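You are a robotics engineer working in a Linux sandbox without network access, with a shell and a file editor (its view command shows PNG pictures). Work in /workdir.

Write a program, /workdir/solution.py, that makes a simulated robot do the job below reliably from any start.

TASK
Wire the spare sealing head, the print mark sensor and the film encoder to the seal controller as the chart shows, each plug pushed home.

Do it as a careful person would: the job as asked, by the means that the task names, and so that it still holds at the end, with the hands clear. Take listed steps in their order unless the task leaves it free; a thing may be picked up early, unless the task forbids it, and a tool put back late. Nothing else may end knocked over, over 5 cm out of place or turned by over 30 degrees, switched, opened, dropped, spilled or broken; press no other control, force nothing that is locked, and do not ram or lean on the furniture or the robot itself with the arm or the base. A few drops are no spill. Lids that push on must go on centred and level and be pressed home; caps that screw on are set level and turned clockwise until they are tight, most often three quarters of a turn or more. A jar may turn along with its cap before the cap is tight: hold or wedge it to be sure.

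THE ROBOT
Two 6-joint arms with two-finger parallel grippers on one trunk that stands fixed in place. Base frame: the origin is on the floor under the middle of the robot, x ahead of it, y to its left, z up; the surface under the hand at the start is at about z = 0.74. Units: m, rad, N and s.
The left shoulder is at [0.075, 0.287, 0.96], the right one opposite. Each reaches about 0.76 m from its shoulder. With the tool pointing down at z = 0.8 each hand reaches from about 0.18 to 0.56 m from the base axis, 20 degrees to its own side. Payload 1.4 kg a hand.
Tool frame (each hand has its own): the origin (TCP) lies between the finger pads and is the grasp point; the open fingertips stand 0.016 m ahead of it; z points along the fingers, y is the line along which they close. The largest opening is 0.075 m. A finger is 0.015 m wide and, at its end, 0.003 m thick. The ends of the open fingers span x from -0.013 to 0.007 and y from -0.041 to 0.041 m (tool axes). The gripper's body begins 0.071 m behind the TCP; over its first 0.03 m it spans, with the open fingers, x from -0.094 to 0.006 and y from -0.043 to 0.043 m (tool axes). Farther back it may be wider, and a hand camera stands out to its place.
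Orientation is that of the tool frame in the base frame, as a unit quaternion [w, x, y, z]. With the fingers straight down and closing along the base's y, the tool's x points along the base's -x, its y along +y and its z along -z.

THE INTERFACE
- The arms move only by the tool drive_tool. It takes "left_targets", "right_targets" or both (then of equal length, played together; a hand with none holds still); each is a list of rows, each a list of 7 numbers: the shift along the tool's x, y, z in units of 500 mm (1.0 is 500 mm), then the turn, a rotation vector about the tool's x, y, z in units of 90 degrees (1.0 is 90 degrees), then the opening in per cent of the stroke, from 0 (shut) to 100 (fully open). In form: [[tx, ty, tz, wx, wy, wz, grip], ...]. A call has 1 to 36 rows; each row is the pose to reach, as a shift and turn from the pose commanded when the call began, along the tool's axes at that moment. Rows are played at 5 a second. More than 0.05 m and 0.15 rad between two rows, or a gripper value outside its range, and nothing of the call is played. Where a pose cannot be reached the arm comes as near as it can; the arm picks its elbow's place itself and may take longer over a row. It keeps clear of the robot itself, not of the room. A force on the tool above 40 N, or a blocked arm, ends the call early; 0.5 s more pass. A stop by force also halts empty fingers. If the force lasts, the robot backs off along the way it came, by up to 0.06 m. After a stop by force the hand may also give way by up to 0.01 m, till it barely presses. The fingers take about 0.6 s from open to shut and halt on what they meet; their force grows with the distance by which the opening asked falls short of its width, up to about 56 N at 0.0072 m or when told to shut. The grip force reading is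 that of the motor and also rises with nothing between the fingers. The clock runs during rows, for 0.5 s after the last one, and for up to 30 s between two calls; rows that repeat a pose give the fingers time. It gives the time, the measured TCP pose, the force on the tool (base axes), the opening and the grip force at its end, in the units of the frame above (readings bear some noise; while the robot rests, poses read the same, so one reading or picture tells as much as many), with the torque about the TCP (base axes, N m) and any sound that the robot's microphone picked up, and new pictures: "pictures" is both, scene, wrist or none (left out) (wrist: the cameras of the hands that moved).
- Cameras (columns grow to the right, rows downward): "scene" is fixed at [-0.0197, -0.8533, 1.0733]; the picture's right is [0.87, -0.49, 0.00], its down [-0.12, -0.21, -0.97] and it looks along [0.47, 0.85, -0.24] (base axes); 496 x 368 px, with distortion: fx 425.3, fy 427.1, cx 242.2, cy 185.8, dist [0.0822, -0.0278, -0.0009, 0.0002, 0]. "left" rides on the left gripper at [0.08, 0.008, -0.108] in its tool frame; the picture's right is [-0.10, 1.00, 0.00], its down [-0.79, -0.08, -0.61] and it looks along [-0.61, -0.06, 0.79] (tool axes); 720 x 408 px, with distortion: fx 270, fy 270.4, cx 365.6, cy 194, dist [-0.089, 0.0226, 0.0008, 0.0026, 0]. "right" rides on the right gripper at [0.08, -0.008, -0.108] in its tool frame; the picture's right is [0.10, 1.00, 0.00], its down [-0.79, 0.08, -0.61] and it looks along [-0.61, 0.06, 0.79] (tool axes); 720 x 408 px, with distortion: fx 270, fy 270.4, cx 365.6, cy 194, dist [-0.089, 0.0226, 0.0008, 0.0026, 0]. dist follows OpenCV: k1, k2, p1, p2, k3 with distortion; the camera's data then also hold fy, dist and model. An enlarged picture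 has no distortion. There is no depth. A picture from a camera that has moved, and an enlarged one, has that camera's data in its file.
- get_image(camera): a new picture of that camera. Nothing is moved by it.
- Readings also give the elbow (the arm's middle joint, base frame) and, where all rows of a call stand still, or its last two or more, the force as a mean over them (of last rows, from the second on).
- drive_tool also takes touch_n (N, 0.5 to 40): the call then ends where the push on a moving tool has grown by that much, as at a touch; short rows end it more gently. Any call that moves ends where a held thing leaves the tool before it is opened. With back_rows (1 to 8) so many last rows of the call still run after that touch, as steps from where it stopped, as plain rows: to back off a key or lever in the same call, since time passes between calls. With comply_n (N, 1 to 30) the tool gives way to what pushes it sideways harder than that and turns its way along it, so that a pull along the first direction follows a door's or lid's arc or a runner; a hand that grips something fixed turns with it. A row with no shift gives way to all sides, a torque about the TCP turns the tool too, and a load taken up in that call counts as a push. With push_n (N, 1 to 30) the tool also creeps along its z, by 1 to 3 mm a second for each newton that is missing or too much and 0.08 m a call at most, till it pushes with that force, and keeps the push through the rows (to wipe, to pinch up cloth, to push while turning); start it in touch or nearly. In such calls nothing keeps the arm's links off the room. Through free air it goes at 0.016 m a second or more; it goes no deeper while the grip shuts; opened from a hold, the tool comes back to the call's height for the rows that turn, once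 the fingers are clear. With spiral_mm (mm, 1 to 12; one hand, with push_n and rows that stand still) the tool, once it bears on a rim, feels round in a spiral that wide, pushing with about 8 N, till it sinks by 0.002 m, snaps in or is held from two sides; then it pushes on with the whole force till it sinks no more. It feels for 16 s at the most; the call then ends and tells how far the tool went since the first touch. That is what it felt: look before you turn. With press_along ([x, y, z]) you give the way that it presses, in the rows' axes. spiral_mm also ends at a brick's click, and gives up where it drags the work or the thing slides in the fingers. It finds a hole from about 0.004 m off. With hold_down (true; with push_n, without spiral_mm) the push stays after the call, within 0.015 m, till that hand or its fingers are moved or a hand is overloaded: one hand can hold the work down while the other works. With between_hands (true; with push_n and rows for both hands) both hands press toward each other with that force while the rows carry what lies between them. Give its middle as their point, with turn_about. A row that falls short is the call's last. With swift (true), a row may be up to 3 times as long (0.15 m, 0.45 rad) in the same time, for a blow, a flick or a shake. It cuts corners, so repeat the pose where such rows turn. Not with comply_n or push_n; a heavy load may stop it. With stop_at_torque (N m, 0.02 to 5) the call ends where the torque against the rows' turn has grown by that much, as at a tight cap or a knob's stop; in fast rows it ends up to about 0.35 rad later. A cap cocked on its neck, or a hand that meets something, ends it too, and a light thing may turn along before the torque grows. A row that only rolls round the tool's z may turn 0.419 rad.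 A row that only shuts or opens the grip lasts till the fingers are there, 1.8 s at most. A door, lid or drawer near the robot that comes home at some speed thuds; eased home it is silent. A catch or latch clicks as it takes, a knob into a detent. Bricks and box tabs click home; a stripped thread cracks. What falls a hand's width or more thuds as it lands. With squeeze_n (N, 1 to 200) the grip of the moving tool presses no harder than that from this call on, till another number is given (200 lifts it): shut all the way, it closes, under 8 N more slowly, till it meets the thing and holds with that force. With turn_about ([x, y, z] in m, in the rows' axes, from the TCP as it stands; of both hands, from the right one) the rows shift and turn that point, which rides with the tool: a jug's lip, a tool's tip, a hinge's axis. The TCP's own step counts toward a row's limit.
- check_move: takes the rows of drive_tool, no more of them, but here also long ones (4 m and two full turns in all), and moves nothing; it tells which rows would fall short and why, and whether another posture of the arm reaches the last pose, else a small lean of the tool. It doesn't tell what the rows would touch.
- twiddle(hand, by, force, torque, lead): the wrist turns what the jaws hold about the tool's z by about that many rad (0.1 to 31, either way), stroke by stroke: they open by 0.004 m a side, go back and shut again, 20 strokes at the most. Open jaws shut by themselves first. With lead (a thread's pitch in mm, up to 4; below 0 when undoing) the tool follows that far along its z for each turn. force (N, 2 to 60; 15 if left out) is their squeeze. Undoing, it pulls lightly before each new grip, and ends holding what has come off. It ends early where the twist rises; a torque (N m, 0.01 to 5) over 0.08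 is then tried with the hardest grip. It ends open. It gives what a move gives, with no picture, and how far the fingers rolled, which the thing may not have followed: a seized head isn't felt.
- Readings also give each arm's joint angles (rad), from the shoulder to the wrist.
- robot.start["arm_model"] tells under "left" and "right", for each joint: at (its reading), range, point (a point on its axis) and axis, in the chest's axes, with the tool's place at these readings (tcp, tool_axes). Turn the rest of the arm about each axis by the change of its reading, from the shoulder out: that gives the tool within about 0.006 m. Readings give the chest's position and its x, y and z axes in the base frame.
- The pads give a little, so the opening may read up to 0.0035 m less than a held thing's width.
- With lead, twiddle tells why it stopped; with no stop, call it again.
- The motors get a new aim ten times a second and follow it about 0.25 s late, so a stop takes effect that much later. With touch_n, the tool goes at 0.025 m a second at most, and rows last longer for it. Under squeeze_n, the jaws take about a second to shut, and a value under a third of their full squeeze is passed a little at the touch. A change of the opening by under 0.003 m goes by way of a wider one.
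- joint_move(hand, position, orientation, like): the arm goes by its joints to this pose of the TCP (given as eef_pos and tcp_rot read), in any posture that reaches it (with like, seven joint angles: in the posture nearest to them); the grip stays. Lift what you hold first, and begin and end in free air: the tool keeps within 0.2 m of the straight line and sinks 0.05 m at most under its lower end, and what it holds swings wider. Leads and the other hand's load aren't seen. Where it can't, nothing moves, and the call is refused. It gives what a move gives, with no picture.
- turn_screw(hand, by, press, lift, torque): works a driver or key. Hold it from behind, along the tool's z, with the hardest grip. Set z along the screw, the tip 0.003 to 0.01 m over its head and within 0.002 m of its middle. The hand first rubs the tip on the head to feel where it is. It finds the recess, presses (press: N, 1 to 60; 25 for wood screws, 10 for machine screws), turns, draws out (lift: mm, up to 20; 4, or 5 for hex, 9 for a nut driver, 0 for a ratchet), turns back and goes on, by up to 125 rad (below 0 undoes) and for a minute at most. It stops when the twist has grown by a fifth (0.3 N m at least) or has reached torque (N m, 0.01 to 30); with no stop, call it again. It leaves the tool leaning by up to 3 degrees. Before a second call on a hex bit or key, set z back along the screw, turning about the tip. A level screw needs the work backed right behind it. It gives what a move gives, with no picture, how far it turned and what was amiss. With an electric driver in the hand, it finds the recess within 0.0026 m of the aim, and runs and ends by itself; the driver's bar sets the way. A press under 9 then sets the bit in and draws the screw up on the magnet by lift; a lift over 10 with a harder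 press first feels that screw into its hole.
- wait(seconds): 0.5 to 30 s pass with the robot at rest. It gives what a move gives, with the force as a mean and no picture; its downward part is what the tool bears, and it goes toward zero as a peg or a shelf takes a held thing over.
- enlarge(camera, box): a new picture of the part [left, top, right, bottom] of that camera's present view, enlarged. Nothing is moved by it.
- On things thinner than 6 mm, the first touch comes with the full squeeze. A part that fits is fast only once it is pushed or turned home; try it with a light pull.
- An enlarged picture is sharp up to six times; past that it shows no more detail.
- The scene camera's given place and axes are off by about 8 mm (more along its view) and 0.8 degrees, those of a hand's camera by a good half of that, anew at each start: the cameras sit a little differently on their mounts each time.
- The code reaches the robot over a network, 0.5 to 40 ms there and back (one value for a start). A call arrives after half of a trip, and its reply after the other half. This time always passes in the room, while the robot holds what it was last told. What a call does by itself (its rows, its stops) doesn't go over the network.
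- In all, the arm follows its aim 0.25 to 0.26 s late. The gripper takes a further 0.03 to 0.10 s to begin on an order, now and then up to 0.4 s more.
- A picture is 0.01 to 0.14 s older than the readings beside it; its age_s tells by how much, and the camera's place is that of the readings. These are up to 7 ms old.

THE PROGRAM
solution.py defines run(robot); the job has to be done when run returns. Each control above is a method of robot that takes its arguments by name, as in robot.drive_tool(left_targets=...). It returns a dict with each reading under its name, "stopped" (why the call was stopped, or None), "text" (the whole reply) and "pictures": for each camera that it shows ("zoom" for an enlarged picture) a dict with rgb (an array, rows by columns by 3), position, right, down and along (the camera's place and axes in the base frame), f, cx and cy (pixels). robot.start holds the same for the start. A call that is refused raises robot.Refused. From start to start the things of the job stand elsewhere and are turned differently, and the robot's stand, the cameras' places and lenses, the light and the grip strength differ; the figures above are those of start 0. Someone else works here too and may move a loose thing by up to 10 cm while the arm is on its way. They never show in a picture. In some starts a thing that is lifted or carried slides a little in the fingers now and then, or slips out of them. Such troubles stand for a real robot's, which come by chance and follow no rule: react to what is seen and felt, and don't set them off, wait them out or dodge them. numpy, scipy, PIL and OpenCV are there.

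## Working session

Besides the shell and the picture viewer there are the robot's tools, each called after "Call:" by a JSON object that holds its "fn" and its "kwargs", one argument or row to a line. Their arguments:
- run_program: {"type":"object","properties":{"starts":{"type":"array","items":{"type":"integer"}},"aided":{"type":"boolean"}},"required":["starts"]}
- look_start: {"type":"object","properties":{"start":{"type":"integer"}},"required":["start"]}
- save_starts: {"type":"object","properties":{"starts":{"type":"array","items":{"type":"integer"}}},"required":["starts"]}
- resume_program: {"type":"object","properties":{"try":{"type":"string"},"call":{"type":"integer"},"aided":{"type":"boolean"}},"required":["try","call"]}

Start 0 reads:
time: 0.0
left_eef_pos: [0.2635, 0.0767, 0.9885]
left_tcp_rot: [0.001, 0.0, 1.0, 0.002]
left_force: [-0.2, 0.7, -0.2]
left_ft_torque: [-0.03, 0.03, -0.02]
left_width: 0.0751
left_grasp_force: 0.1
left_joint angles: [0.737, 0.236, 0.0, 1.527, 1.381, 1.574, 0.737]
left_elbow: [0.12, 0.245, 1.217]
right_eef_pos: [0.2878, -0.1684, 1.0134]
right_tcp_rot: [-0.002, 0.0, 1.0, 0.001]
right_force: [-0.8, -0.5, 0.0]
right_ft_torque: [0.02, -0.01, 0.02]
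right_width: 0.0751
right_grasp_force: 0.0
right_joint angles: [0.449, 0.124, 0.0, 1.562, 1.457, 1.567, 0.449]
right_elbow: [0.1071, -0.2771, 1.2221]
chest position: [-0.0, -0.0, 0.96]
chest axes: [[1.0, -0.0004, 0.0], [0.0004, 1.0, 0.0], [0.0, 0.0, 1.0]]
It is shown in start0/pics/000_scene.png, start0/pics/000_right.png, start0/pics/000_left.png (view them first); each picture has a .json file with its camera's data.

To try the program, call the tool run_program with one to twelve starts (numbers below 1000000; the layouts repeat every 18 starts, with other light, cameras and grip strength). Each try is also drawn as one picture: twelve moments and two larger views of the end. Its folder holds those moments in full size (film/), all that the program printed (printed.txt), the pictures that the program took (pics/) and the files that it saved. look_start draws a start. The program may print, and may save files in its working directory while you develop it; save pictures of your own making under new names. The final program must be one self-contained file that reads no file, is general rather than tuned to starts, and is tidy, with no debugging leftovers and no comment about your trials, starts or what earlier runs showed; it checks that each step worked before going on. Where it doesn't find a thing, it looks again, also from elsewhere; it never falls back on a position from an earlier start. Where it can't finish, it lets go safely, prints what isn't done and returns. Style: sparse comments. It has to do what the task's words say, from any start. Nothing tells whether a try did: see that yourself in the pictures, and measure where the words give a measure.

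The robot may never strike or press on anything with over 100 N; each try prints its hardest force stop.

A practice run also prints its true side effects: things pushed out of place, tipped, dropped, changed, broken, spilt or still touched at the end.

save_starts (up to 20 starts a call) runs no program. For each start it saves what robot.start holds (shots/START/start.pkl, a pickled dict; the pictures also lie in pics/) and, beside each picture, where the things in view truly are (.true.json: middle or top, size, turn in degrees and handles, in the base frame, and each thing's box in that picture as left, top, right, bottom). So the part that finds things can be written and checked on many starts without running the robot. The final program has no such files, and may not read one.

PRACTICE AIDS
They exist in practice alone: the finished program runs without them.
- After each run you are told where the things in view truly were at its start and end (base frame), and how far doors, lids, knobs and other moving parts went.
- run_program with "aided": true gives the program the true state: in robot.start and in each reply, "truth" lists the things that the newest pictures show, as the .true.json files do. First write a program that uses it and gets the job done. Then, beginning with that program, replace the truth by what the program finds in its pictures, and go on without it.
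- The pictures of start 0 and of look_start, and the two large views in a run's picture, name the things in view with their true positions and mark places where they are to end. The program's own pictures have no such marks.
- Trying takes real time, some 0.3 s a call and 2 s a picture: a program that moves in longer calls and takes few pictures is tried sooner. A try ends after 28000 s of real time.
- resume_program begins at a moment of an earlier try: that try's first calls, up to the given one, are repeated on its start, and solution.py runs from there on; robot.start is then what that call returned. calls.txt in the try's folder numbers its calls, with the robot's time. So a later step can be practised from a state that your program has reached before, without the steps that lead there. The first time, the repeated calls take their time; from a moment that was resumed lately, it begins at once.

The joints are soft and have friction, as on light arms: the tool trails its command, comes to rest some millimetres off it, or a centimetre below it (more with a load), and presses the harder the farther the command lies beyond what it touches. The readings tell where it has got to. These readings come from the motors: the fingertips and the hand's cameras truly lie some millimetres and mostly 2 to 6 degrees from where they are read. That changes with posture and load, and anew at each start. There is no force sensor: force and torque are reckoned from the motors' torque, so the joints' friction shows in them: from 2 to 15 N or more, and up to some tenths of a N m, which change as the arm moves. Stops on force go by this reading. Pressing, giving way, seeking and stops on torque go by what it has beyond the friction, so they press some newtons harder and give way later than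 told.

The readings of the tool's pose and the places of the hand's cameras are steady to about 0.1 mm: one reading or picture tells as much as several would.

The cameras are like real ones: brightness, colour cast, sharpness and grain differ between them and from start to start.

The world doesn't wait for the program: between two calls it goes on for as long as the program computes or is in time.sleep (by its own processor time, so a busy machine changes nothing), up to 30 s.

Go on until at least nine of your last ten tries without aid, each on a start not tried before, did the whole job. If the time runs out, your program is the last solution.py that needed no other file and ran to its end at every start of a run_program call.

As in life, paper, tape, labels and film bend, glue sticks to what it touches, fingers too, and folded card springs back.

```bash
cd /workdir; ls -laR . | head -50; cat start0/pics/*.json; nproc; free -g; python3 -V; pip list 2>/dev/null | head -50
```

```text
.:
total 16
drwxr-xr-x  4 agent agent 4096 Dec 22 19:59 .
drwxr-xr-x 22 root  root  4096 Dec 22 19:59 ..
drwxr-xr-x  2 agent agent 4096 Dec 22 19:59 pics
drwxr-xr-x  3 agent agent 4096 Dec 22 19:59 start0

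./pics:
total 8
drwxr-xr-x 2 agent agent 4096 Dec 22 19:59 .
drwxr-xr-x 4 agent agent 4096 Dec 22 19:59 ..

./start0:
total 12
drwxr-xr-x 3 agent agent 4096 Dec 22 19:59 .
drwxr-xr-x 4 agent agent 4096 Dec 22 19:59 ..
drwxr-xr-x 2 agent agent 4096 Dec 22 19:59 pics

./start0/pics:
total 1092
drwxr-xr-x 2 agent agent   4096 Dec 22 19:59 .
drwxr-xr-x 3 agent agent   4096 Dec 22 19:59 ..
-rw-r--r-- 1 agent agent    275 Jan  1  1970 000_left.json
-rw-r--r-- 1 agent agent 435128 Jan  1  1970 000_left.png
-rw-r--r-- 1 agent agent    273 Jan  1  1970 000_right.json
-rw-r--r-- 1 agent agent 410318 Jan  1  1970 000_right.png
-rw-r--r-- 1 agent agent    279 Jan  1  1970 000_scene.json
-rw-r--r-- 1 agent agent 245308 Jan  1  1970 000_scene.png
{"position": [0.1844, 0.0838, 1.0965], "right": [0.0956, 0.9954, 0.0035], "down": [0.7862, -0.0776, 0.613], "along": [0.6105, -0.0558, -0.7901], "f": 270.0, "cx": 365.6, "cy": 194.0, "fy": 270.4, "dist": [-0.089, 0.0226, 0.0008, 0.0026, 0], "model": "radial", "age_s": 0.033}{"position": [0.2086, -0.1761, 1.1215], "right": [-0.099, 0.995, 0.0027], "down": [0.789, 0.0768, 0.6096], "along": [0.6064, 0.0625, -0.7928], "f": 270.0, "cx": 365.6, "cy": 194.0, "fy": 270.4, "dist": [-0.089, 0.0226, 0.0008, 0.0026, 0], "model": "radial", "age_s": 0.035}{"position": [-0.0197, -0.8533, 1.0733], "right": [0.8732, -0.4873, 0.0], "down": [-0.1153, -0.2065, -0.9716], "along": [0.4735, 0.8485, -0.2365], "f": 425.3, "cx": 242.2, "cy": 185.8, "fy": 427.1, "dist": [0.0822, -0.0278, -0.0009, 0.0002, 0], "model": "radial", "age_s": 0.127}2
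               total        used        free      shared  buff/cache   available
Mem:               3           0           3           0           0           3
Swap:              0           0           0
Python 3.13.15
```

View /workdir/start0/pics/000_scene.png

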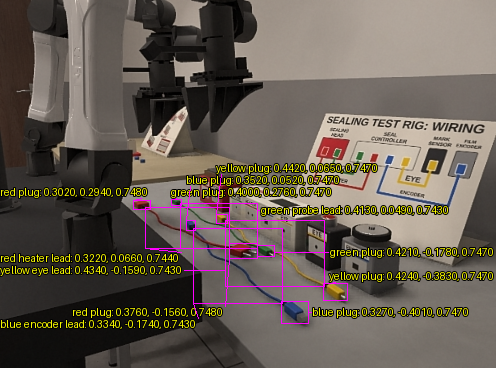

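View /workdir/start0/pics/000_right.png

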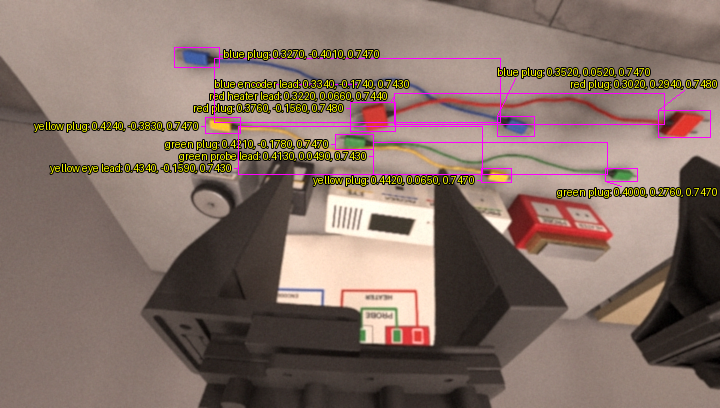

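View /workdir/start0/pics/000_left.png

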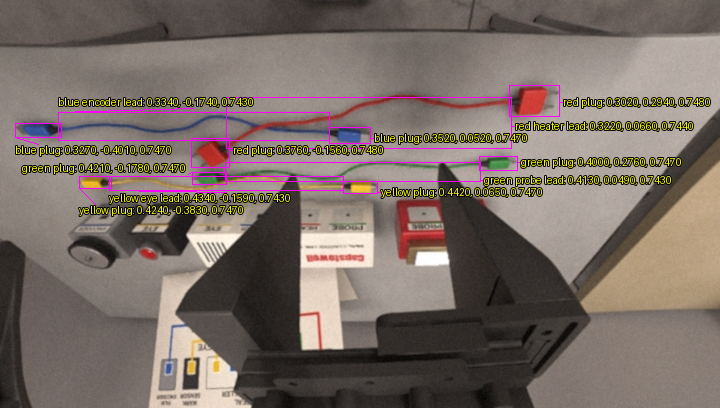

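Call:
{"fn": "save_starts", "kwargs": {
  "starts": [0,1,2,3,4,5,6,7,8,9,10,11,12,13,14,15,16,17]
}}

```text
shots/0: start.pkl, pics/000_scene.true.json, pics/000_right.true.json, pics/000_left.true.json
shots/1: start.pkl, pics/000_scene.true.json, pics/000_right.true.json, pics/000_left.true.json
shots/2: start.pkl, pics/000_scene.true.json, pics/000_right.true.json, pics/000_left.true.json
shots/3: start.pkl, pics/000_scene.true.json, pics/000_right.true.json, pics/000_left.true.json
shots/4: start.pkl, pics/000_scene.true.json, pics/000_right.true.json, pics/000_left.true.json
shots/5: start.pkl, pics/000_scene.true.json, pics/000_right.true.json, pics/000_left.true.json
shots/6: start.pkl, pics/000_scene.true.json, pics/000_right.true.json, pics/000_left.true.json
shots/7: start.pkl, pics/000_scene.true.json, pics/000_right.true.json, pics/000_left.true.json
shots/8: start.pkl, pics/000_scene.true.json, pics/000_right.true.json, pics/000_left.true.json
shots/9: start.pkl, pics/000_scene.true.json, pics/000_right.true.json, pics/000_left.true.json
shots/10: start.pkl, pics/000_scene.true.json, pics/000_right.true.json, pics/000_left.true.json
shots/11: start.pkl, pics/000_scene.true.json, pics/000_right.true.json, pics/000_left.true.json
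shots/12: start.pkl, pics/000_scene.true.json, pics/000_right.true.json, pics/000_left.true.json
shots/13: start.pkl, pics/000_scene.true.json, pics/000_right.true.json, pics/000_left.true.json
shots/14: start.pkl, pics/000_scene.true.json, pics/000_right.true.json, pics/000_left.true.json
shots/15: start.pkl, pics/000_scene.true.json, pics/000_right.true.json, pics/000_left.true.json
shots/16: start.pkl, pics/000_scene.true.json, pics/000_right.true.json, pics/000_left.true.json
shots/17: start.pkl, pics/000_scene.true.json, pics/000_right.true.json, pics/000_left.true.json
```

```bash
cd /workdir; ls shots/0 shots/0/pics; cat shots/0/pics/000_scene.true.json; echo; python3 -c "
import pickle
d=pickle.load(open('shots/0/start.pkl','rb'))
for k,v in d.items():
    if k=='pictures':
        for c,p in v.items(): print(c,{a:(b if a!='rgb' else b.shape) for a,b in p.items()})
    else: print(k,':',v)
"
```

```text
shots/0:
pics
start.pkl

shots/0/pics:
000_left.json
000_left.png
000_left.true.json
000_right.json
000_right.png
000_right.true.json
000_scene.json
000_scene.png
000_scene.true.json
{"time_s": 0.0, "things": [{"name": "green probe lead", "centre": [0.413, 0.049, 0.743], "corners": [[0.42, -0.151, 0.747], [0.42, -0.151, 0.747], [0.402, 0.249, 0.747], [0.402, 0.249, 0.747]], "top_z": 0.747, "box": [180, 203, 257, 248]}, {"name": "green plug", "centre": [0.4, 0.276, 0.747], "size": [0.016, 0.014, 0.058], "yaw": 4.0, "tilt": 90, "foot_top_z": [0.74, 0.754], "box": [171, 199, 181, 205]}, {"name": "green plug", "centre": [0.421, -0.178, 0.747], "size": [0.016, 0.014, 0.058], "yaw": -179.0, "tilt": 90, "foot_top_z": [0.74, 0.754], "box": [257, 245, 274, 256]}, {"name": "red heater lead", "centre": [0.322, 0.066, 0.744], "corners": [[0.365, -0.128, 0.749], [0.365, -0.128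, 0.749], [0.305, 0.264, 0.748], [0.305, 0.264, 0.748]], "top_z": 0.749, "box": [145, 207, 229, 248]}, {"name": "red plug", "centre": [0.302, 0.294, 0.748], "size": [0.034, 0.016, 0.063], "yaw": 4.0, "tilt": 90, "foot_top_z": [0.74, 0.756], "box": [133, 200, 150, 209]}, {"name": "red plug", "centre": [0.376, -0.156, 0.748], "size": [0.034, 0.016, 0.063], "yaw": -157.0, "tilt": 89, "foot_top_z": [0.74, 0.757], "box": [229, 243, 257, 258]}, {"name": "blue encoder lead", "centre": [0.334, -0.174, 0.743], "corners": [[0.328, -0.375, 0.747], [0.348, 0.026, 0.747], [0.348, 0.026, 0.747], [0.328, -0.375, 0.747]], "top_z": 0.747, "box": [193, 228, 282, 303]}, {"name": "blue plug", "centre": [0.352, 0.052, 0.747], "size": [0.016, 0.015, 0.057], "yaw": -9.0, "tilt": 90, "foot_top_z": [0.74, 0.755], "box": [186, 220, 195, 230]}, {"name": "blue plug", "centre": [0.327, -0.401, 0.747], "size": [0.016, 0.015, 0.057], "yaw": 178.0, "tilt": 90, "foot_top_z": [0.74, 0.755], "box": [281, 301, 308, 323]}, {"name": "yellow eye lead", "centre": [0.434, -0.159, 0.743], "corners": [[0.425, -0.359, 0.747], [0.425, -0.359, 0.747], [0.441, 0.04, 0.747], [0.441, 0.04, 0.747]], "top_z": 0.747, "box": [225, 220, 324, 286]}, {"name": "yellow plug", "centre": [0.442, 0.065, 0.747], "size": [0.015, 0.015, 0.054], "yaw": -2.0, "tilt": 90, "foot_top_z": [0.74, 0.755], "box": [216, 214, 227, 223]}, {"name": "yellow plug", "centre": [0.424, -0.383, 0.747], "size": [0.015, 0.015, 0.054], "yaw": 176.0, "tilt": 90, "foot_top_z": [0.74, 0.755], "box": [323, 283, 347, 300]}]}
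stopped : None
text : time: 0.0
left_eef_pos: [0.2635, 0.0767, 0.9885]
left_tcp_rot: [0.001, 0.0, 1.0, 0.002]
left_force: [-0.2, 0.7, -0.2]
left_ft_torque: [-0.03, 0.03, -0.02]
left_width: 0.0751
left_grasp_force: 0.1
left_joint angles: [0.737, 0.236, 0.0, 1.527, 1.381, 1.574, 0.737]
left_elbow: [0.12, 0.245, 1.217]
right_eef_pos: [0.2878, -0.1684, 1.0134]
right_tcp_rot: [-0.002, 0.0, 1.0, 0.001]
right_force: [-0.8, -0.5, 0.0]
right_ft_torque: [0.02, -0.01, 0.02]
right_width: 0.0751
right_grasp_force: 0.0
right_joint angles: [0.449, 0.124, 0.0, 1.562, 1.457, 1.567, 0.449]
right_elbow: [0.1071, -0.2771, 1.2221]
chest position: [-0.0, -0.0, 0.96]
chest axes: [[1.0, -0.0004, 0.0], [0.0004, 1.0, 0.0], [0.0, 0.0, 1.0]]
time : 0.0
left_eef_pos : [0.2635, 0.0767, 0.9885]
left_tcp_rot : [0.001, 0.0, 1.0, 0.002]
left_force : [-0.2, 0.7, -0.2]
left_ft_torque : [-0.03, 0.03, -0.02]
left_width : 0.0751
left_grasp_force : 0.1
left_joint angles : [0.737, 0.236, 0.0, 1.527, 1.381, 1.574, 0.737]
left_elbow : [0.12, 0.245, 1.217]
right_eef_pos : [0.2878, -0.1684, 1.0134]
right_tcp_rot : [-0.002, 0.0, 1.0, 0.001]
right_force : [-0.8, -0.5, 0.0]
right_ft_torque : [0.02, -0.01, 0.02]
right_width : 0.0751
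right_grasp_force : 0.0
right_joint angles : [0.449, 0.124, 0.0, 1.562, 1.457, 1.567, 0.449]
right_elbow : [0.1071, -0.2771, 1.2221]
chest position : [-0.0, -0.0, 0.96]
chest axes : [[1.0, -0.0004, 0.0], [0.0004, 1.0, 0.0], [0.0, 0.0, 1.0]]
scene {'position': array([-0.0197, -0.8533,  1.0733]), 'right': array([ 0.8732, -0.4873,  0.    ]), 'down': array([-0.1153, -0.2065, -0.9716]), 'along': array([ 0.4735,  0.8485, -0.2365]), 'f': 425.3, 'cx': 242.2, 'cy': 185.8, 'fy': 427.1, 'dist': array([ 0.0822, -0.0278, -0.0009,  0.0002,  0.    ]), 'model': 'radial', 'age_s': 0.127, 'rgb': (368, 496, 3)}
right {'position': array([ 0.2086, -0.1761,  1.1215]), 'right': array([-0.099 ,  0.995 ,  0.0027]), 'down': array([0.789 , 0.0768, 0.6096]), 'along': array([ 0.6064,  0.0625, -0.7928]), 'f': 270.0, 'cx': 365.6, 'cy': 194.0, 'fy': 270.4, 'dist': array([-0.089 ,  0.0226,  0.0008,  0.0026,  0.    ]), 'model': 'radial', 'age_s': 0.035, 'rgb': (408, 720, 3)}
left {'position': array([0.1844, 0.0838, 1.0965]), 'right': array([0.0956, 0.9954, 0.0035]), 'down': array([ 0.7862, -0.0776,  0.613 ]), 'along': array([ 0.6105, -0.0558, -0.7901]), 'f': 270.0, 'cx': 365.6, 'cy': 194.0, 'fy': 270.4, 'dist': array([-0.089 ,  0.0226,  0.0008,  0.0026,  0.    ]), 'model': 'radial', 'age_s': 0.033, 'rgb': (408, 720, 3)}
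arm_model : {'left': {'at': [0.73618, 0.23527, 0.0, 1.52734, 1.38003, 1.57429, 0.7367], 'range': [[-2.58309, 3.01942], [-1.53589, 2.05949], [0.0, 0.0], [0.03491, 3.05433], [-1.53589, 1.53589], [0.03491, 3.10669], [-2.05949, 2.05949]], 'point': [[0.06, 0.3, -0.0409], [0.0748, 0.2866, 0.0], [0.0748, 0.2866, 0.0], [0.1204, 0.2452, 0.2567], [0.3071, 0.0761, 0.269], [0.3363, 0.0496, 0.1949], [0.3071, 0.0762, 0.1597]], 'axis': [[0.0, 0.0, -1.0], [0.6715, 0.741, 0.0], [0.0, 0.0, 0.0], [0.6715, 0.741, 0.0], [0.6715, 0.741, 0.0], [0.741, -0.6715, -0.001], [-0.0016, -0.0032, 1.0]], 'slides': [False, False, False, False, False, False, False], 'tcp': [0.2633, 0.0766, 0.0286], 'tool_axes': [[-1.0, -0.0006, -0.0016], [-0.0006, 1.0, 0.0032], [0.0016, 0.0032, -1.0]]}, 'right': {'at': [0.44942, 0.12322, 0.0, 1.56224, 1.45805, 1.56731, 0.44907], 'range': [[-2.58309, 3.01942], [-1.53589, 2.05949], [0.0, 0.0], [0.03491, 3.05433], [-1.53589, 1.53589], [0.03491, 3.10669], [-2.05949, 2.05949]], 'point': [[0.06, -0.3, -0.0409], [0.078, -0.2913, 0.0], [0.078, -0.2913, 0.0], [0.1072, -0.2772, 0.262], [0.3327, -0.1685, 0.2936], [0.3681, -0.1514, 0.2195], [0.3324, -0.1685, 0.1843]], 'axis': [[0.0, 0.0, 1.0], [-0.4344, 0.9007, 0.0], [0.0, 0.0, 0.0], [-0.4344, 0.9007, 0.0], [-0.4344, 0.9007, 0.0], [-0.9007, -0.4344, 0.0019], [-0.0032, 0.0023, -1.0]], 'slides': [False, False, False, False, False, False, False], 'tcp': [0.288, -0.1682, 0.0534], 'tool_axes': [[-1.0, -0.0004, 0.0032], [-0.0003, 1.0, 0.0023], [-0.0032, 0.0023, -1.0]]}}
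```

```bash
cd /workdir; mkdir -p my; python3 -c "
import pickle,numpy as np,cv2
from PIL import Image
for cam,n in (('scene',3),('left',2),('right',2)):
  ims=[pickle.load(open(f'shots/{i}/start.pkl','rb'))['pictures'][cam]['rgb'] for i in range(18)]
  for g in range(0,18,n*3):
    sub=ims[g:g+n*3]
    Image.fromarray(np.vstack([np.hstack(sub[r*n:r*n+n]) for r in range(3)])).save(f'my/{cam}_{g}.png')
"; ls my
```

```text
left_0.png
left_12.png
left_6.png
right_0.png
right_12.png
right_6.png
scene_0.png
scene_9.png
```

View /workdir/my/scene_0.png

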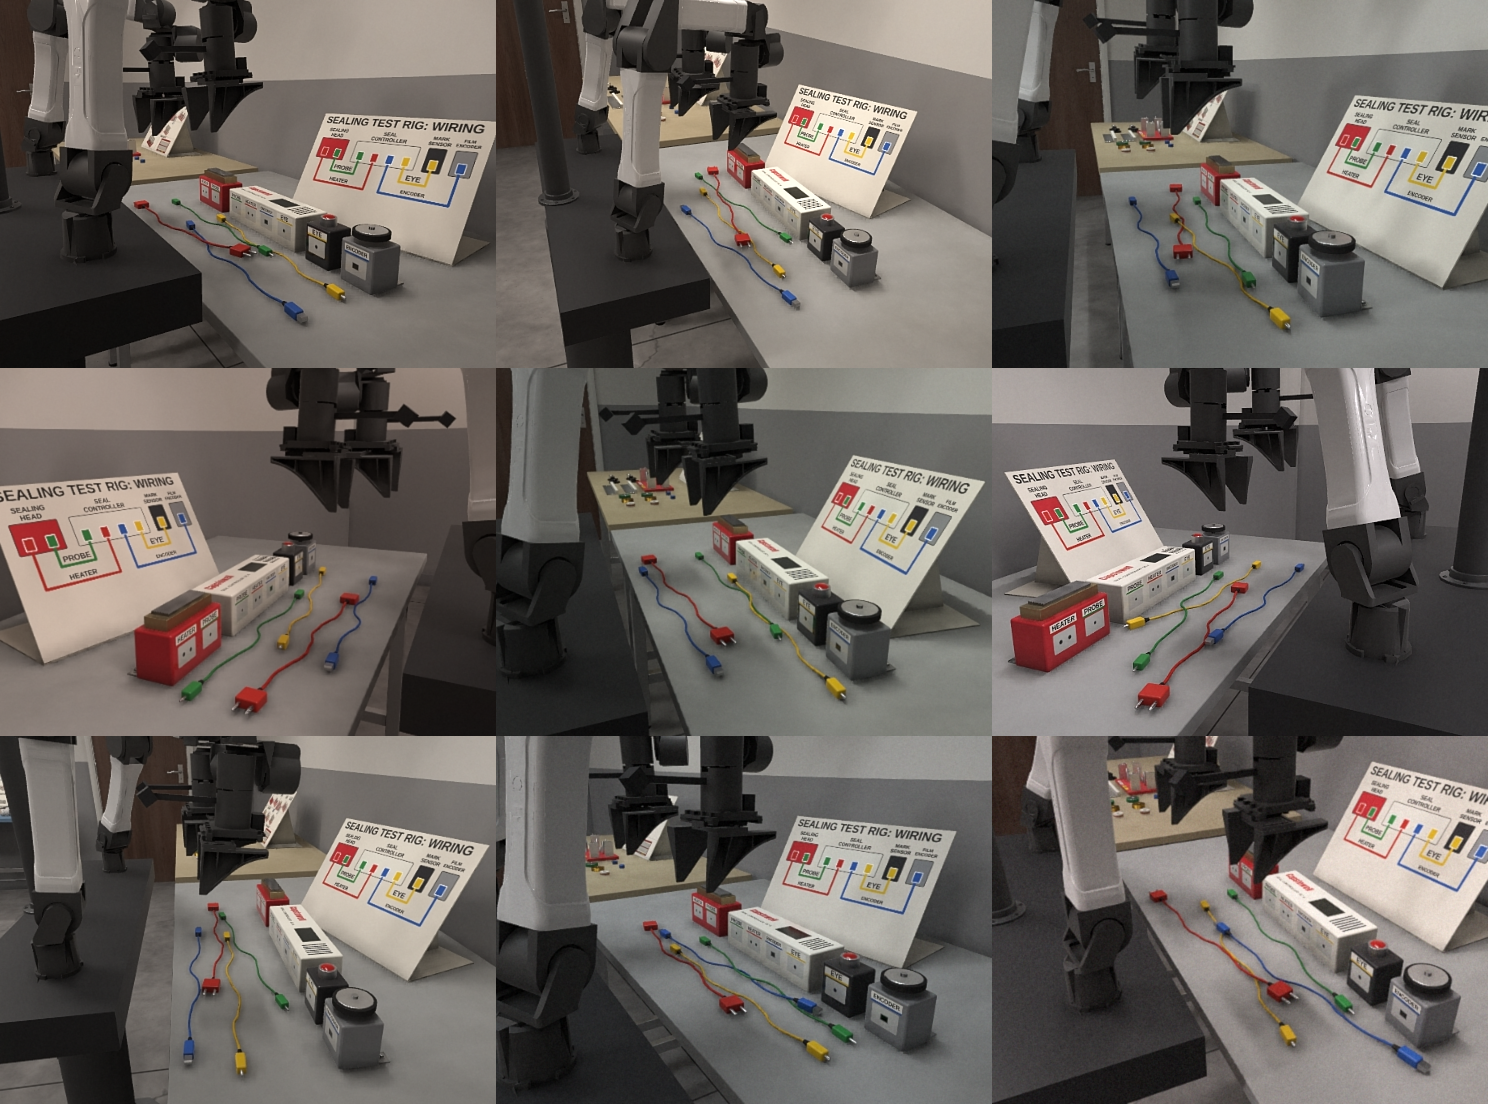

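View /workdir/my/scene_9.png

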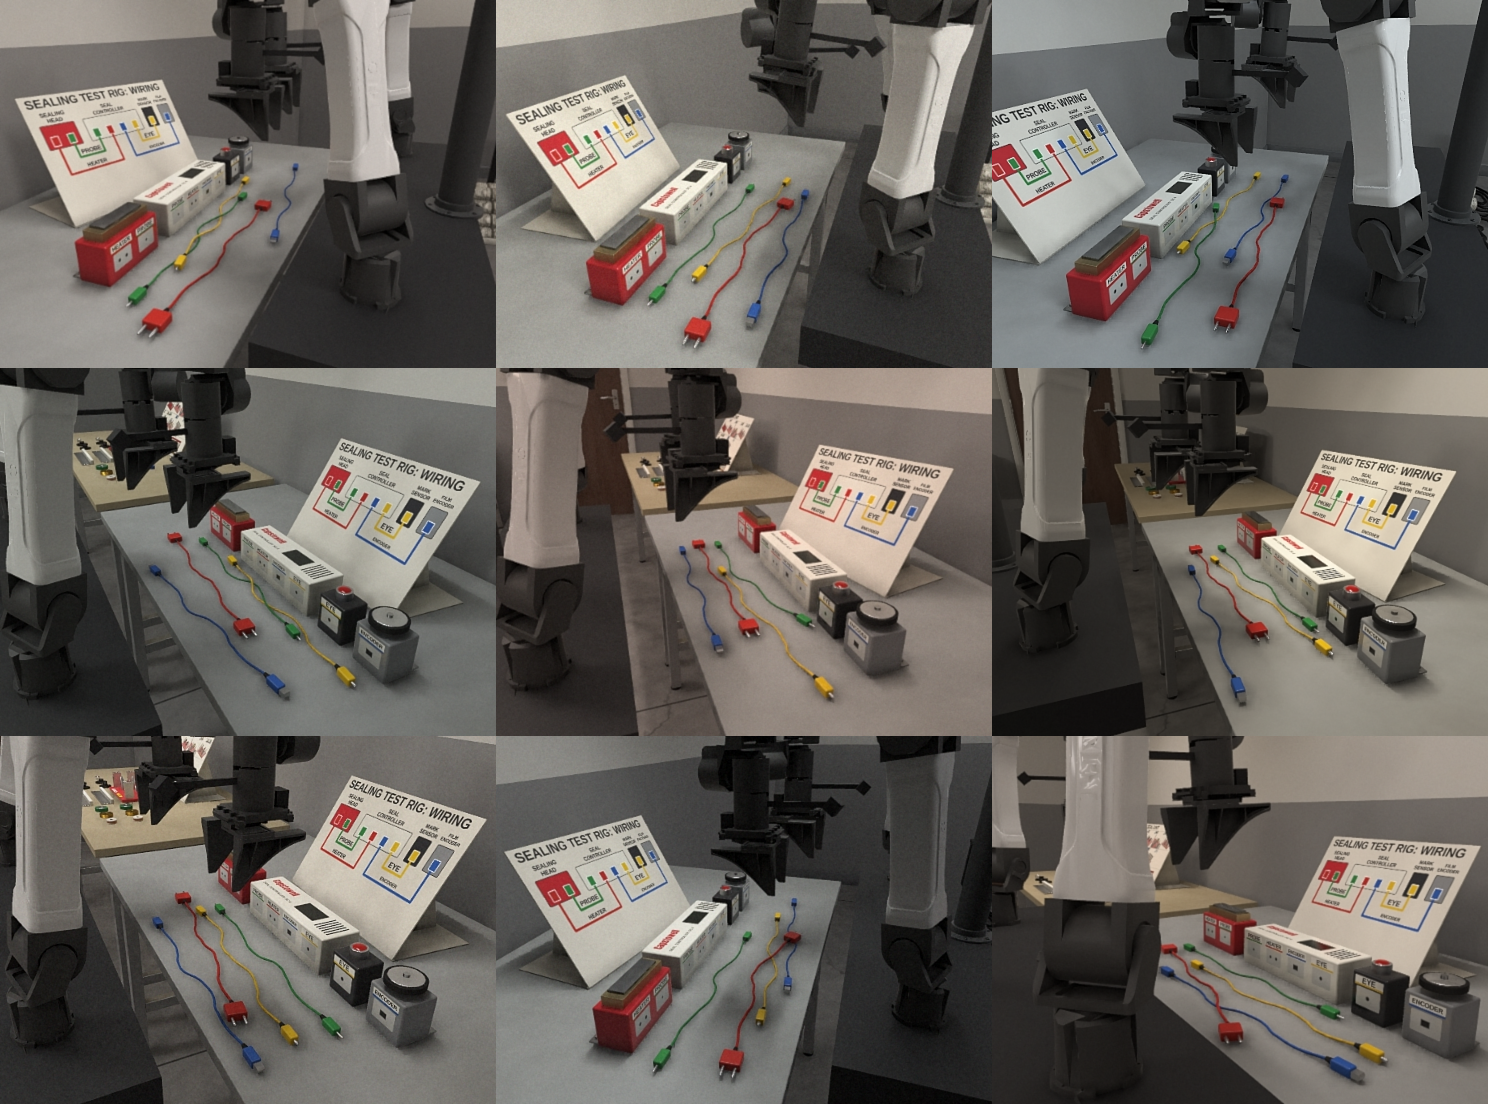

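View /workdir/my/left_0.png

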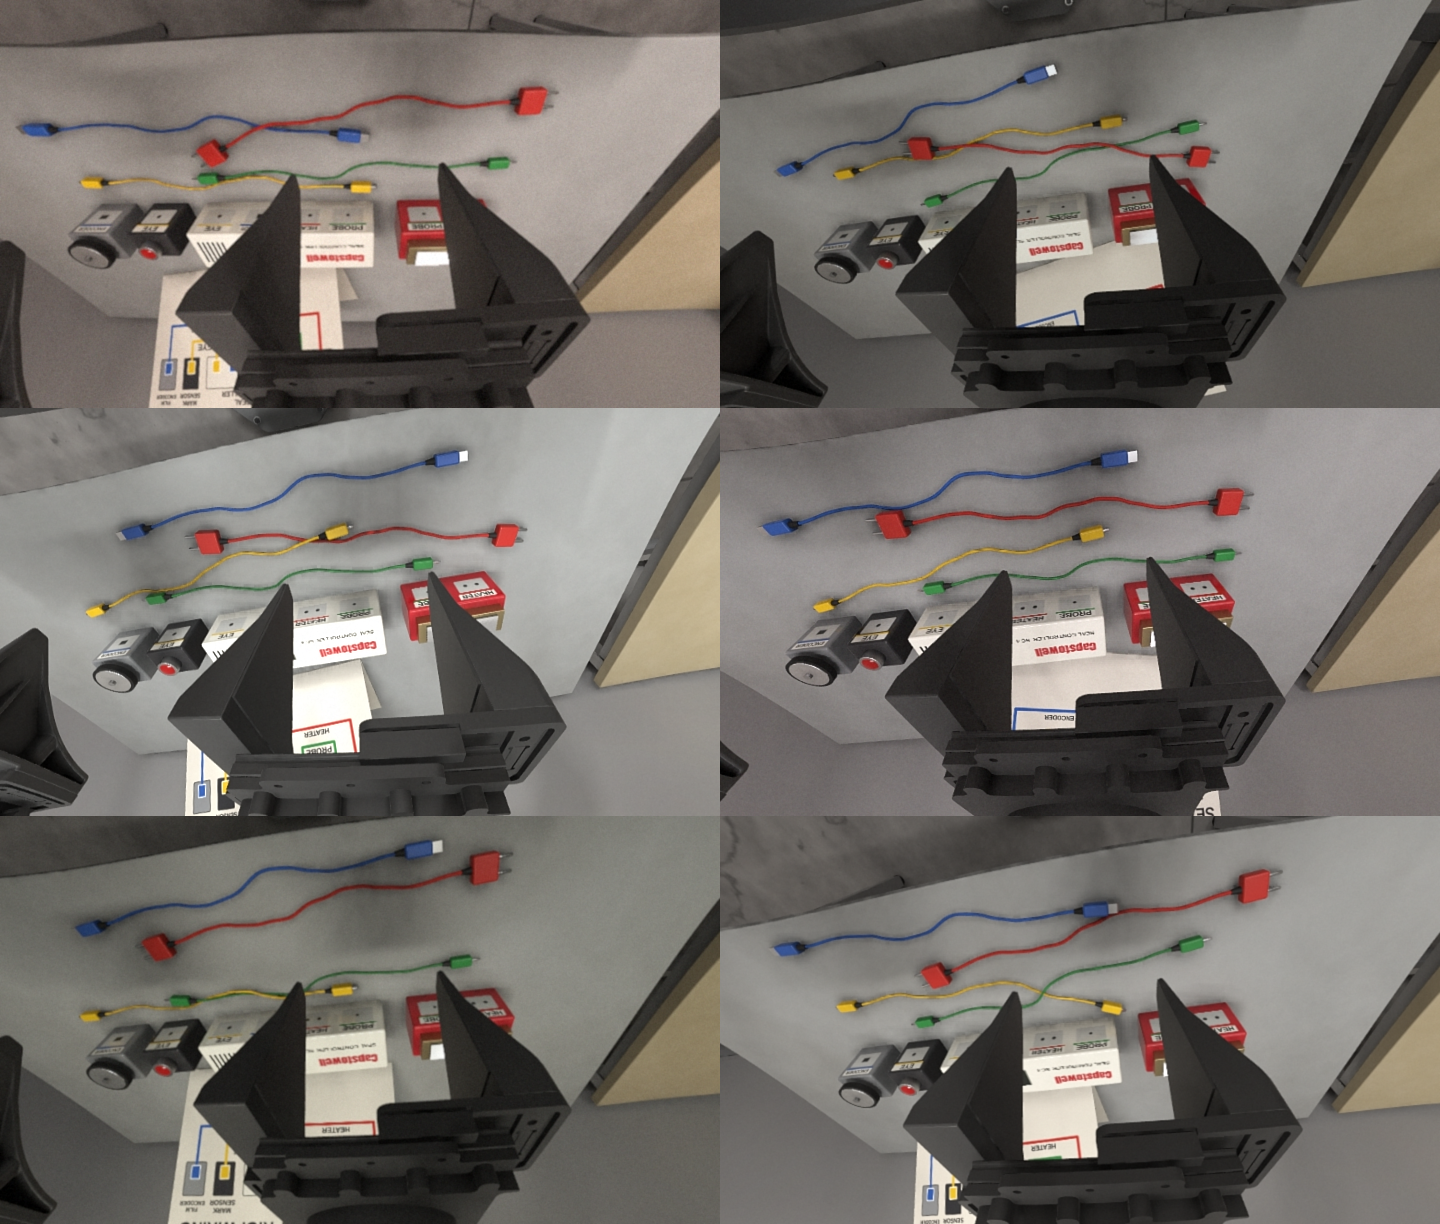

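```bash
cd /workdir; python3 -c "
import json,pickle
for i in range(18):
    T={}
    for c in ('scene','left','right'):
        for t in json.load(open(f'shots/{i}/pics/000_{c}.true.json'))['things']:
            T[(t['name'],tuple(t['centre']))]=t
    d=pickle.load(open(f'shots/{i}/start.pkl','rb'))
    print(i,d['left_eef_pos'],d['right_eef_pos'],d['chest position'],d['chest axes'][0], d['pictures']['scene']['position'], d['pictures']['left']['f'],d['pictures']['left']['dist'])
    print('   ',' | '.join(f\"{k[0][:3]} {k[1]} {t['yaw']:.0f} {t['tilt']}\" for k,t in sorted(T.items()) if 'plug' in k[0]))
    print('   ',set(k[0] for k in T)-{'green plug','red plug','blue plug','yellow plug','green probe lead','red heater lead','blue encoder lead','yellow eye lead'})
"
```

```text
0 [0.2635, 0.0767, 0.9885] [0.2878, -0.1684, 1.0134] [-0.0, -0.0, 0.96] [1.0, -0.0004, 0.0] [-0.0197 -0.8533  1.0733] 270.0 [-0.089   0.0226  0.0008  0.0026  0.    ]
    blu (0.327, -0.401, 0.747) 178 90 | blu (0.352, 0.052, 0.747) -9 90 | gre (0.4, 0.276, 0.747) 4 90 | gre (0.421, -0.178, 0.747) -179 90 | red (0.302, 0.294, 0.748) 4 90 | red (0.376, -0.156, 0.748) -157 89 | yel (0.424, -0.383, 0.747) 176 90 | yel (0.442, 0.065, 0.747) -2 90
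    set()
1 [0.2613, 0.0835, 1.024] [0.2879, -0.1693, 1.0159] [-0.0, -0.0002, 0.9599] [1.0, -0.0004, 0.0] [-0.0839 -1.1135  1.3412] 270.0 [-0.089   0.0226  0.0008  0.0026  0.    ]
    blu (0.266, 0.044, 0.747) 9 90 | blu (0.34, -0.403, 0.747) -171 90 | gre (0.374, 0.261, 0.747) 6 90 | gre (0.446, -0.189, 0.747) -171 90 | red (0.343, -0.163, 0.748) 170 88 | red (0.431, 0.286, 0.748) -11 90 | yel (0.348, 0.138, 0.747) 2 90 | yel (0.364, -0.311, 0.747) -178 90
    set()
2 [0.2941, 0.16, 1.0214] [0.3111, -0.1202, 0.9881] [-0.0001, 0.0001, 0.9602] [1.0, -0.0004, 0.0] [ 0.1851 -0.8154  1.0733] 270.0 [-0.089   0.0226  0.0008  0.0026  0.    ]
    blu (0.288, 0.302, 0.747) 2 90 | blu (0.303, -0.151, 0.747) -178 90 | gre (0.417, -0.188, 0.747) 177 90 | gre (0.44, 0.265, 0.747) -3 90 | red (0.34, -0.053, 0.748) 171 90 | red (0.413, 0.401, 0.748) -9 90 | yel (0.361, 0.139, 0.748) 7 88 | yel (0.418, -0.307, 0.747) -173 90
    set()
3 [0.2978, 0.1534, 0.9885] [0.2599, -0.0841, 0.9881] [0.0, 0.0002, 0.9601] [1.0, -0.0004, 0.0] [0.1059 0.9006 1.084 ] 270.0 [-0.089   0.0226  0.0008  0.0026  0.    ]
    blu (0.289, 0.216, 0.747) 3 90 | blu (0.312, -0.237, 0.747) -177 90 | gre (0.439, -0.072, 0.747) -178 90 | gre (0.44, 0.382, 0.747) 0 90 | red (0.331, -0.086, 0.748) 177 90 | red (0.356, 0.373, 0.748) -3 90 | yel (0.382, 0.18, 0.747) 8 90 | yel (0.444, -0.266, 0.747) -172 90
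    set()
4 [0.2893, 0.1693, 0.9888] [0.3066, -0.1263, 0.9884] [-0.0, -0.0001, 0.9598] [1.0, -0.0004, 0.0] [ 0.113  -0.7953  1.1365] 270.0 [-0.089   0.0226  0.0008  0.0026  0.    ]
    blu (0.26, 0.243, 0.747) 5 90 | blu (0.295, -0.209, 0.747) -175 90 | gre (0.417, 0.309, 0.747) 3 90 | gre (0.431, -0.145, 0.747) 171 89 | red (0.287, 0.327, 0.748) 6 90 | red (0.337, -0.13, 0.748) -174 90 | yel (0.44, -0.325, 0.747) 179 90 | yel (0.445, 0.124, 0.747) 1 90
    {'wiring chart'}
5 [0.3123, 0.118, 0.9884] [0.3003, -0.1447, 1.0278] [-0.0002, -0.0, 0.96] [1.0, -0.0004, 0.0] [0.0295 0.8052 1.0962] 270.0 [-0.089   0.0226  0.0008  0.0026  0.    ]
    blu (0.314, -0.323, 0.747) 177 90 | blu (0.341, 0.129, 0.747) -3 90 | gre (0.408, 0.255, 0.747) 9 90 | gre (0.48, -0.189, 0.747) -178 90 | red (0.339, 0.331, 0.748) 7 90 | red (0.397, -0.125, 0.748) -173 90 | yel (0.425, -0.306, 0.747) 178 90 | yel (0.501, 0.132, 0.747) -25 90
    set()
6 [0.2711, 0.0109, 0.99] [0.2945, -0.2653, 0.9889] [-0.0, -0.0001, 0.9599] [1.0, -0.0004, 0.0] [ 0.275  -0.9061  1.1716] 270.0 [-0.089   0.0226  0.0008  0.0026  0.    ]
    blu (0.256, -0.394, 0.747) 176 90 | blu (0.291, 0.058, 0.747) -4 90 | gre (0.364, 0.162, 0.747) 9 90 | gre (0.433, -0.287, 0.747) -170 90 | red (0.304, -0.215, 0.748) 168 90 | red (0.344, 0.241, 0.748) -2 90 | yel (0.333, -0.433, 0.747) 176 90 | yel (0.361, 0.016, 0.747) -2 90
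    set()
7 [0.2999, 0.1478, 0.9883] [0.2939, -0.1595, 0.9887] [-0.0002, -0.0001, 0.96] [1.0, -0.0004, 0.0] [ 0.036  -0.7069  1.1288] 270.0 [-0.089   0.0226  0.0008  0.0026  0.    ]
    blu (0.417, 0.249, 0.747) 3 90 | blu (0.488, -0.197, 0.748) -168 90 | gre (0.478, 0.16, 0.747) 1 90 | gre (0.479, -0.29, 0.747) 180 90 | red (0.378, -0.132, 0.748) 176 90 | red (0.408, 0.325, 0.748) -15 90 | yel (0.398, 0.146, 0.747) 2 90 | yel (0.416, -0.303, 0.747) -178 90
    set()
8 [0.2721, 0.031, 0.9896] [0.2941, -0.263, 0.9888] [0.0001, -0.0, 0.9602] [1.0, -0.0004, 0.0] [ 0.0098 -0.8613  1.2421] 270.0 [-0.089   0.0226  0.0008  0.0026  0.    ]
    blu (0.351, -0.034, 0.751) 10 93 | blu (0.45, -0.474, 0.747) -167 90 | gre (0.436, -0.337, 0.747) 180 90 | gre (0.438, 0.116, 0.747) 0 90 | red (0.275, 0.181, 0.748) 6 90 | red (0.358, -0.27, 0.748) -165 88 | yel (0.317, -0.365, 0.747) 174 90 | yel (0.357, 0.083, 0.747) -5 90
    set()
9 [0.2665, 0.0605, 0.9891] [0.2882, -0.1694, 0.9888] [-0.0, -0.0, 0.9601] [1.0, -0.0004, 0.0] [0.0334 0.747  1.1613] 270.0 [-0.089   0.0226  0.0008  0.0026  0.    ]
    blu (0.268, 0.009, 0.747) 10 90 | blu (0.344, -0.438, 0.747) -170 90 | gre (0.41, -0.165, 0.747) 179 90 | gre (0.414, 0.284, 0.747) 1 90 | red (0.341, -0.131, 0.748) 179 90 | red (0.35, 0.328, 0.748) -1 90 | yel (0.399, 0.17, 0.748) 12 90 | yel (0.445, -0.273, 0.747) -177 90
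    set()
10 [0.2408, 0.1278, 1.0341] [0.2676, -0.0597, 0.9882] [0.0001, 0.0, 0.96] [1.0, -0.0004, 0.0] [0.0926 0.818  1.2298] 270.0 [-0.089   0.0226  0.0008  0.0026  0.    ]
    blu (0.259, 0.32, 0.747) 1 90 | blu (0.27, -0.133, 0.747) -179 90 | gre (0.415, -0.118, 0.747) 178 90 | gre (0.433, 0.336, 0.747) -2 90 | red (0.304, -0.068, 0.748) 166 90 | red (0.33, 0.388, 0.748) 1 90 | yel (0.333, -0.189, 0.747) 173 90 | yel (0.388, 0.257, 0.747) -7 90
    set()
11 [0.3053, 0.1387, 0.9885] [0.2904, -0.1636, 1.0227] [-0.0001, 0.0002, 0.9601] [1.0, -0.0004, 0.0] [0.1215 0.7723 1.1949] 270.0 [-0.089   0.0226  0.0008  0.0026  0.    ]
    blu (0.324, -0.362, 0.747) 177 90 | blu (0.345, 0.09, 0.747) -3 90 | gre (0.393, 0.335, 0.747) 6 90 | gre (0.45, -0.113, 0.747) -164 88 | red (0.293, 0.267, 0.748) 2 90 | red (0.309, -0.192, 0.748) -178 90 | yel (0.408, -0.358, 0.747) 177 90 | yel (0.449, 0.088, 0.747) -3 90
    set()
12 [0.2622, 0.0731, 0.9893] [0.2968, -0.151, 0.9883] [0.0002, 0.0002, 0.96] [1.0, -0.0004, 0.0] [ 0.0811 -0.7808  1.2416] 270.0 [-0.089   0.0226  0.0008  0.0026  0.    ]
    blu (0.311, 0.109, 0.747) 7 90 | blu (0.37, -0.34, 0.747) -173 90 | gre (0.471, -0.238, 0.747) 176 90 | gre (0.476, 0.211, 0.747) 0 90 | red (0.395, -0.188, 0.748) 177 90 | red (0.415, 0.27, 0.748) -3 90 | yel (0.481, -0.375, 0.747) 177 90 | yel (0.496, 0.071, 0.747) -3 90
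    set()
13 [0.2986, 0.1425, 0.9888] [0.2617, -0.0788, 0.9888] [0.0001, 0.0001, 0.9599] [1.0, 0.0, 0.0] [ 0.1628 -0.7642  1.1847] 270.0 [-0.089   0.0226  0.0008  0.0026  0.    ]
    blu (0.316, -0.157, 0.747) 177 90 | blu (0.338, 0.295, 0.747) -3 90 | gre (0.444, 0.309, 0.747) 0 90 | gre (0.5, -0.137, 0.747) -163 90 | red (0.387, -0.129, 0.748) 180 90 | red (0.391, 0.33, 0.748) 0 90 | yel (0.407, 0.13, 0.747) 5 90 | yel (0.443, -0.318, 0.747) -175 90
    set()
14 [0.2647, 0.0633, 0.9892] [0.2975, -0.1498, 0.988] [-0.0, 0.0001, 0.9599] [1.0, -0.0004, 0.0] [ 0.1441 -0.8135  1.1656] 270.0 [-0.089   0.0226  0.0008  0.0026  0.    ]
    blu (0.306, -0.354, 0.747) 175 90 | blu (0.342, 0.098, 0.747) -5 90 | gre (0.461, 0.222, 0.747) 5 90 | gre (0.497, -0.231, 0.747) -175 90 | red (0.386, 0.239, 0.748) 1 90 | red (0.392, -0.22, 0.748) -179 90 | yel (0.416, 0.142, 0.747) 8 90 | yel (0.482, -0.303, 0.747) -172 90
    set()
15 [0.3125, 0.1152, 0.989] [0.3251, -0.2238, 0.9883] [0.0, -0.0001, 0.9601] [1.0, -0.0004, 0.0] [ 0.084  -0.7888  1.229 ] 270.0 [-0.089   0.0226  0.0008  0.0026  0.    ]
    blu (0.311, 0.107, 0.747) 1 90 | blu (0.316, -0.346, 0.747) -179 90 | gre (0.461, -0.337, 0.747) 180 90 | gre (0.463, 0.116, 0.747) 0 90 | red (0.337, -0.246, 0.748) 170 90 | red (0.404, 0.208, 0.748) -5 90 | yel (0.391, -0.325, 0.747) 179 90 | yel (0.418, 0.12, 0.747) 4 90
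    set()
16 [0.2901, 0.1641, 0.9887] [0.2628, -0.0739, 0.9886] [-0.0001, -0.0, 0.9601] [1.0, 0.0, 0.0] [0.156  0.8314 1.2127] 270.0 [-0.089   0.0226  0.0008  0.0026  0.    ]
    blu (0.274, 0.108, 0.747) 9 90 | blu (0.342, -0.339, 0.747) -171 90 | gre (0.413, -0.077, 0.747) 179 90 | gre (0.422, 0.377, 0.747) -1 90 | red (0.301, -0.098, 0.752) 160 90 | red (0.315, 0.352, 0.748) 4 90 | yel (0.299, 0.229, 0.747) 3 90 | yel (0.366, -0.214, 0.747) -172 90
    set()
17 [0.2471, 0.4818, 1.0082] [0.2555, -0.0909, 1.0102] [-0.0001, -0.0001, 0.9601] [1.0, -0.0004, 0.0] [-0.0335 -0.6473  1.0586] 270.0 [-0.089   0.0226  0.0008  0.0026  0.    ]
    blu (0.34, 0.187, 0.747) 5 90 | blu (0.381, -0.264, 0.747) -173 90 | gre (0.459, 0.323, 0.747) 4 90 | gre (0.488, -0.13, 0.747) -176 90 | red (0.307, -0.11, 0.748) 157 90 | red (0.41, 0.335, 0.748) -7 90 | yel (0.412, 0.193, 0.747) 4 90 | yel (0.441, -0.256, 0.747) -176 90
    set()
```

Call:
{"fn": "look_start", "kwargs": {
  "start": 5
}}

```text
time: 0.0
left_eef_pos: [0.3123, 0.118, 0.9884]
left_tcp_rot: [-0.001, 0.001, 1.0, -0.001]
left_force: [-0.4, 0.0, 0.6]
left_ft_torque: [-0.02, -0.02, -0.01]
left_width: 0.0751
left_grasp_force: 0.0
left_joint angles: [0.55, 0.291, 0.0, 1.457, 1.393, 1.567, 0.548]
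left_elbow: [0.1419, 0.2501, 1.2132]
right_eef_pos: [0.3003, -0.1447, 1.0278]
right_tcp_rot: [0.002, -0.001, 1.0, 0.004]
right_force: [0.5, -0.5, -0.1]
right_ft_torque: [0.0, 0.03, 0.0]
right_width: 0.0751
right_grasp_force: 0.0
right_joint angles: [0.497, 0.211, 0.0, 1.398, 1.525, 1.564, 0.496]
right_elbow: [0.1259, -0.264, 1.2178]
chest position: [-0.0002, -0.0, 0.96]
chest axes: [[1.0, -0.0004, 0.0], [0.0004, 1.0, 0.0], [0.0, 0.0, 1.0]]
pictures: runs/002_start5/pics/000_scene.png, runs/002_start5/pics/000_right.png, runs/002_start5/pics/000_left.png
```

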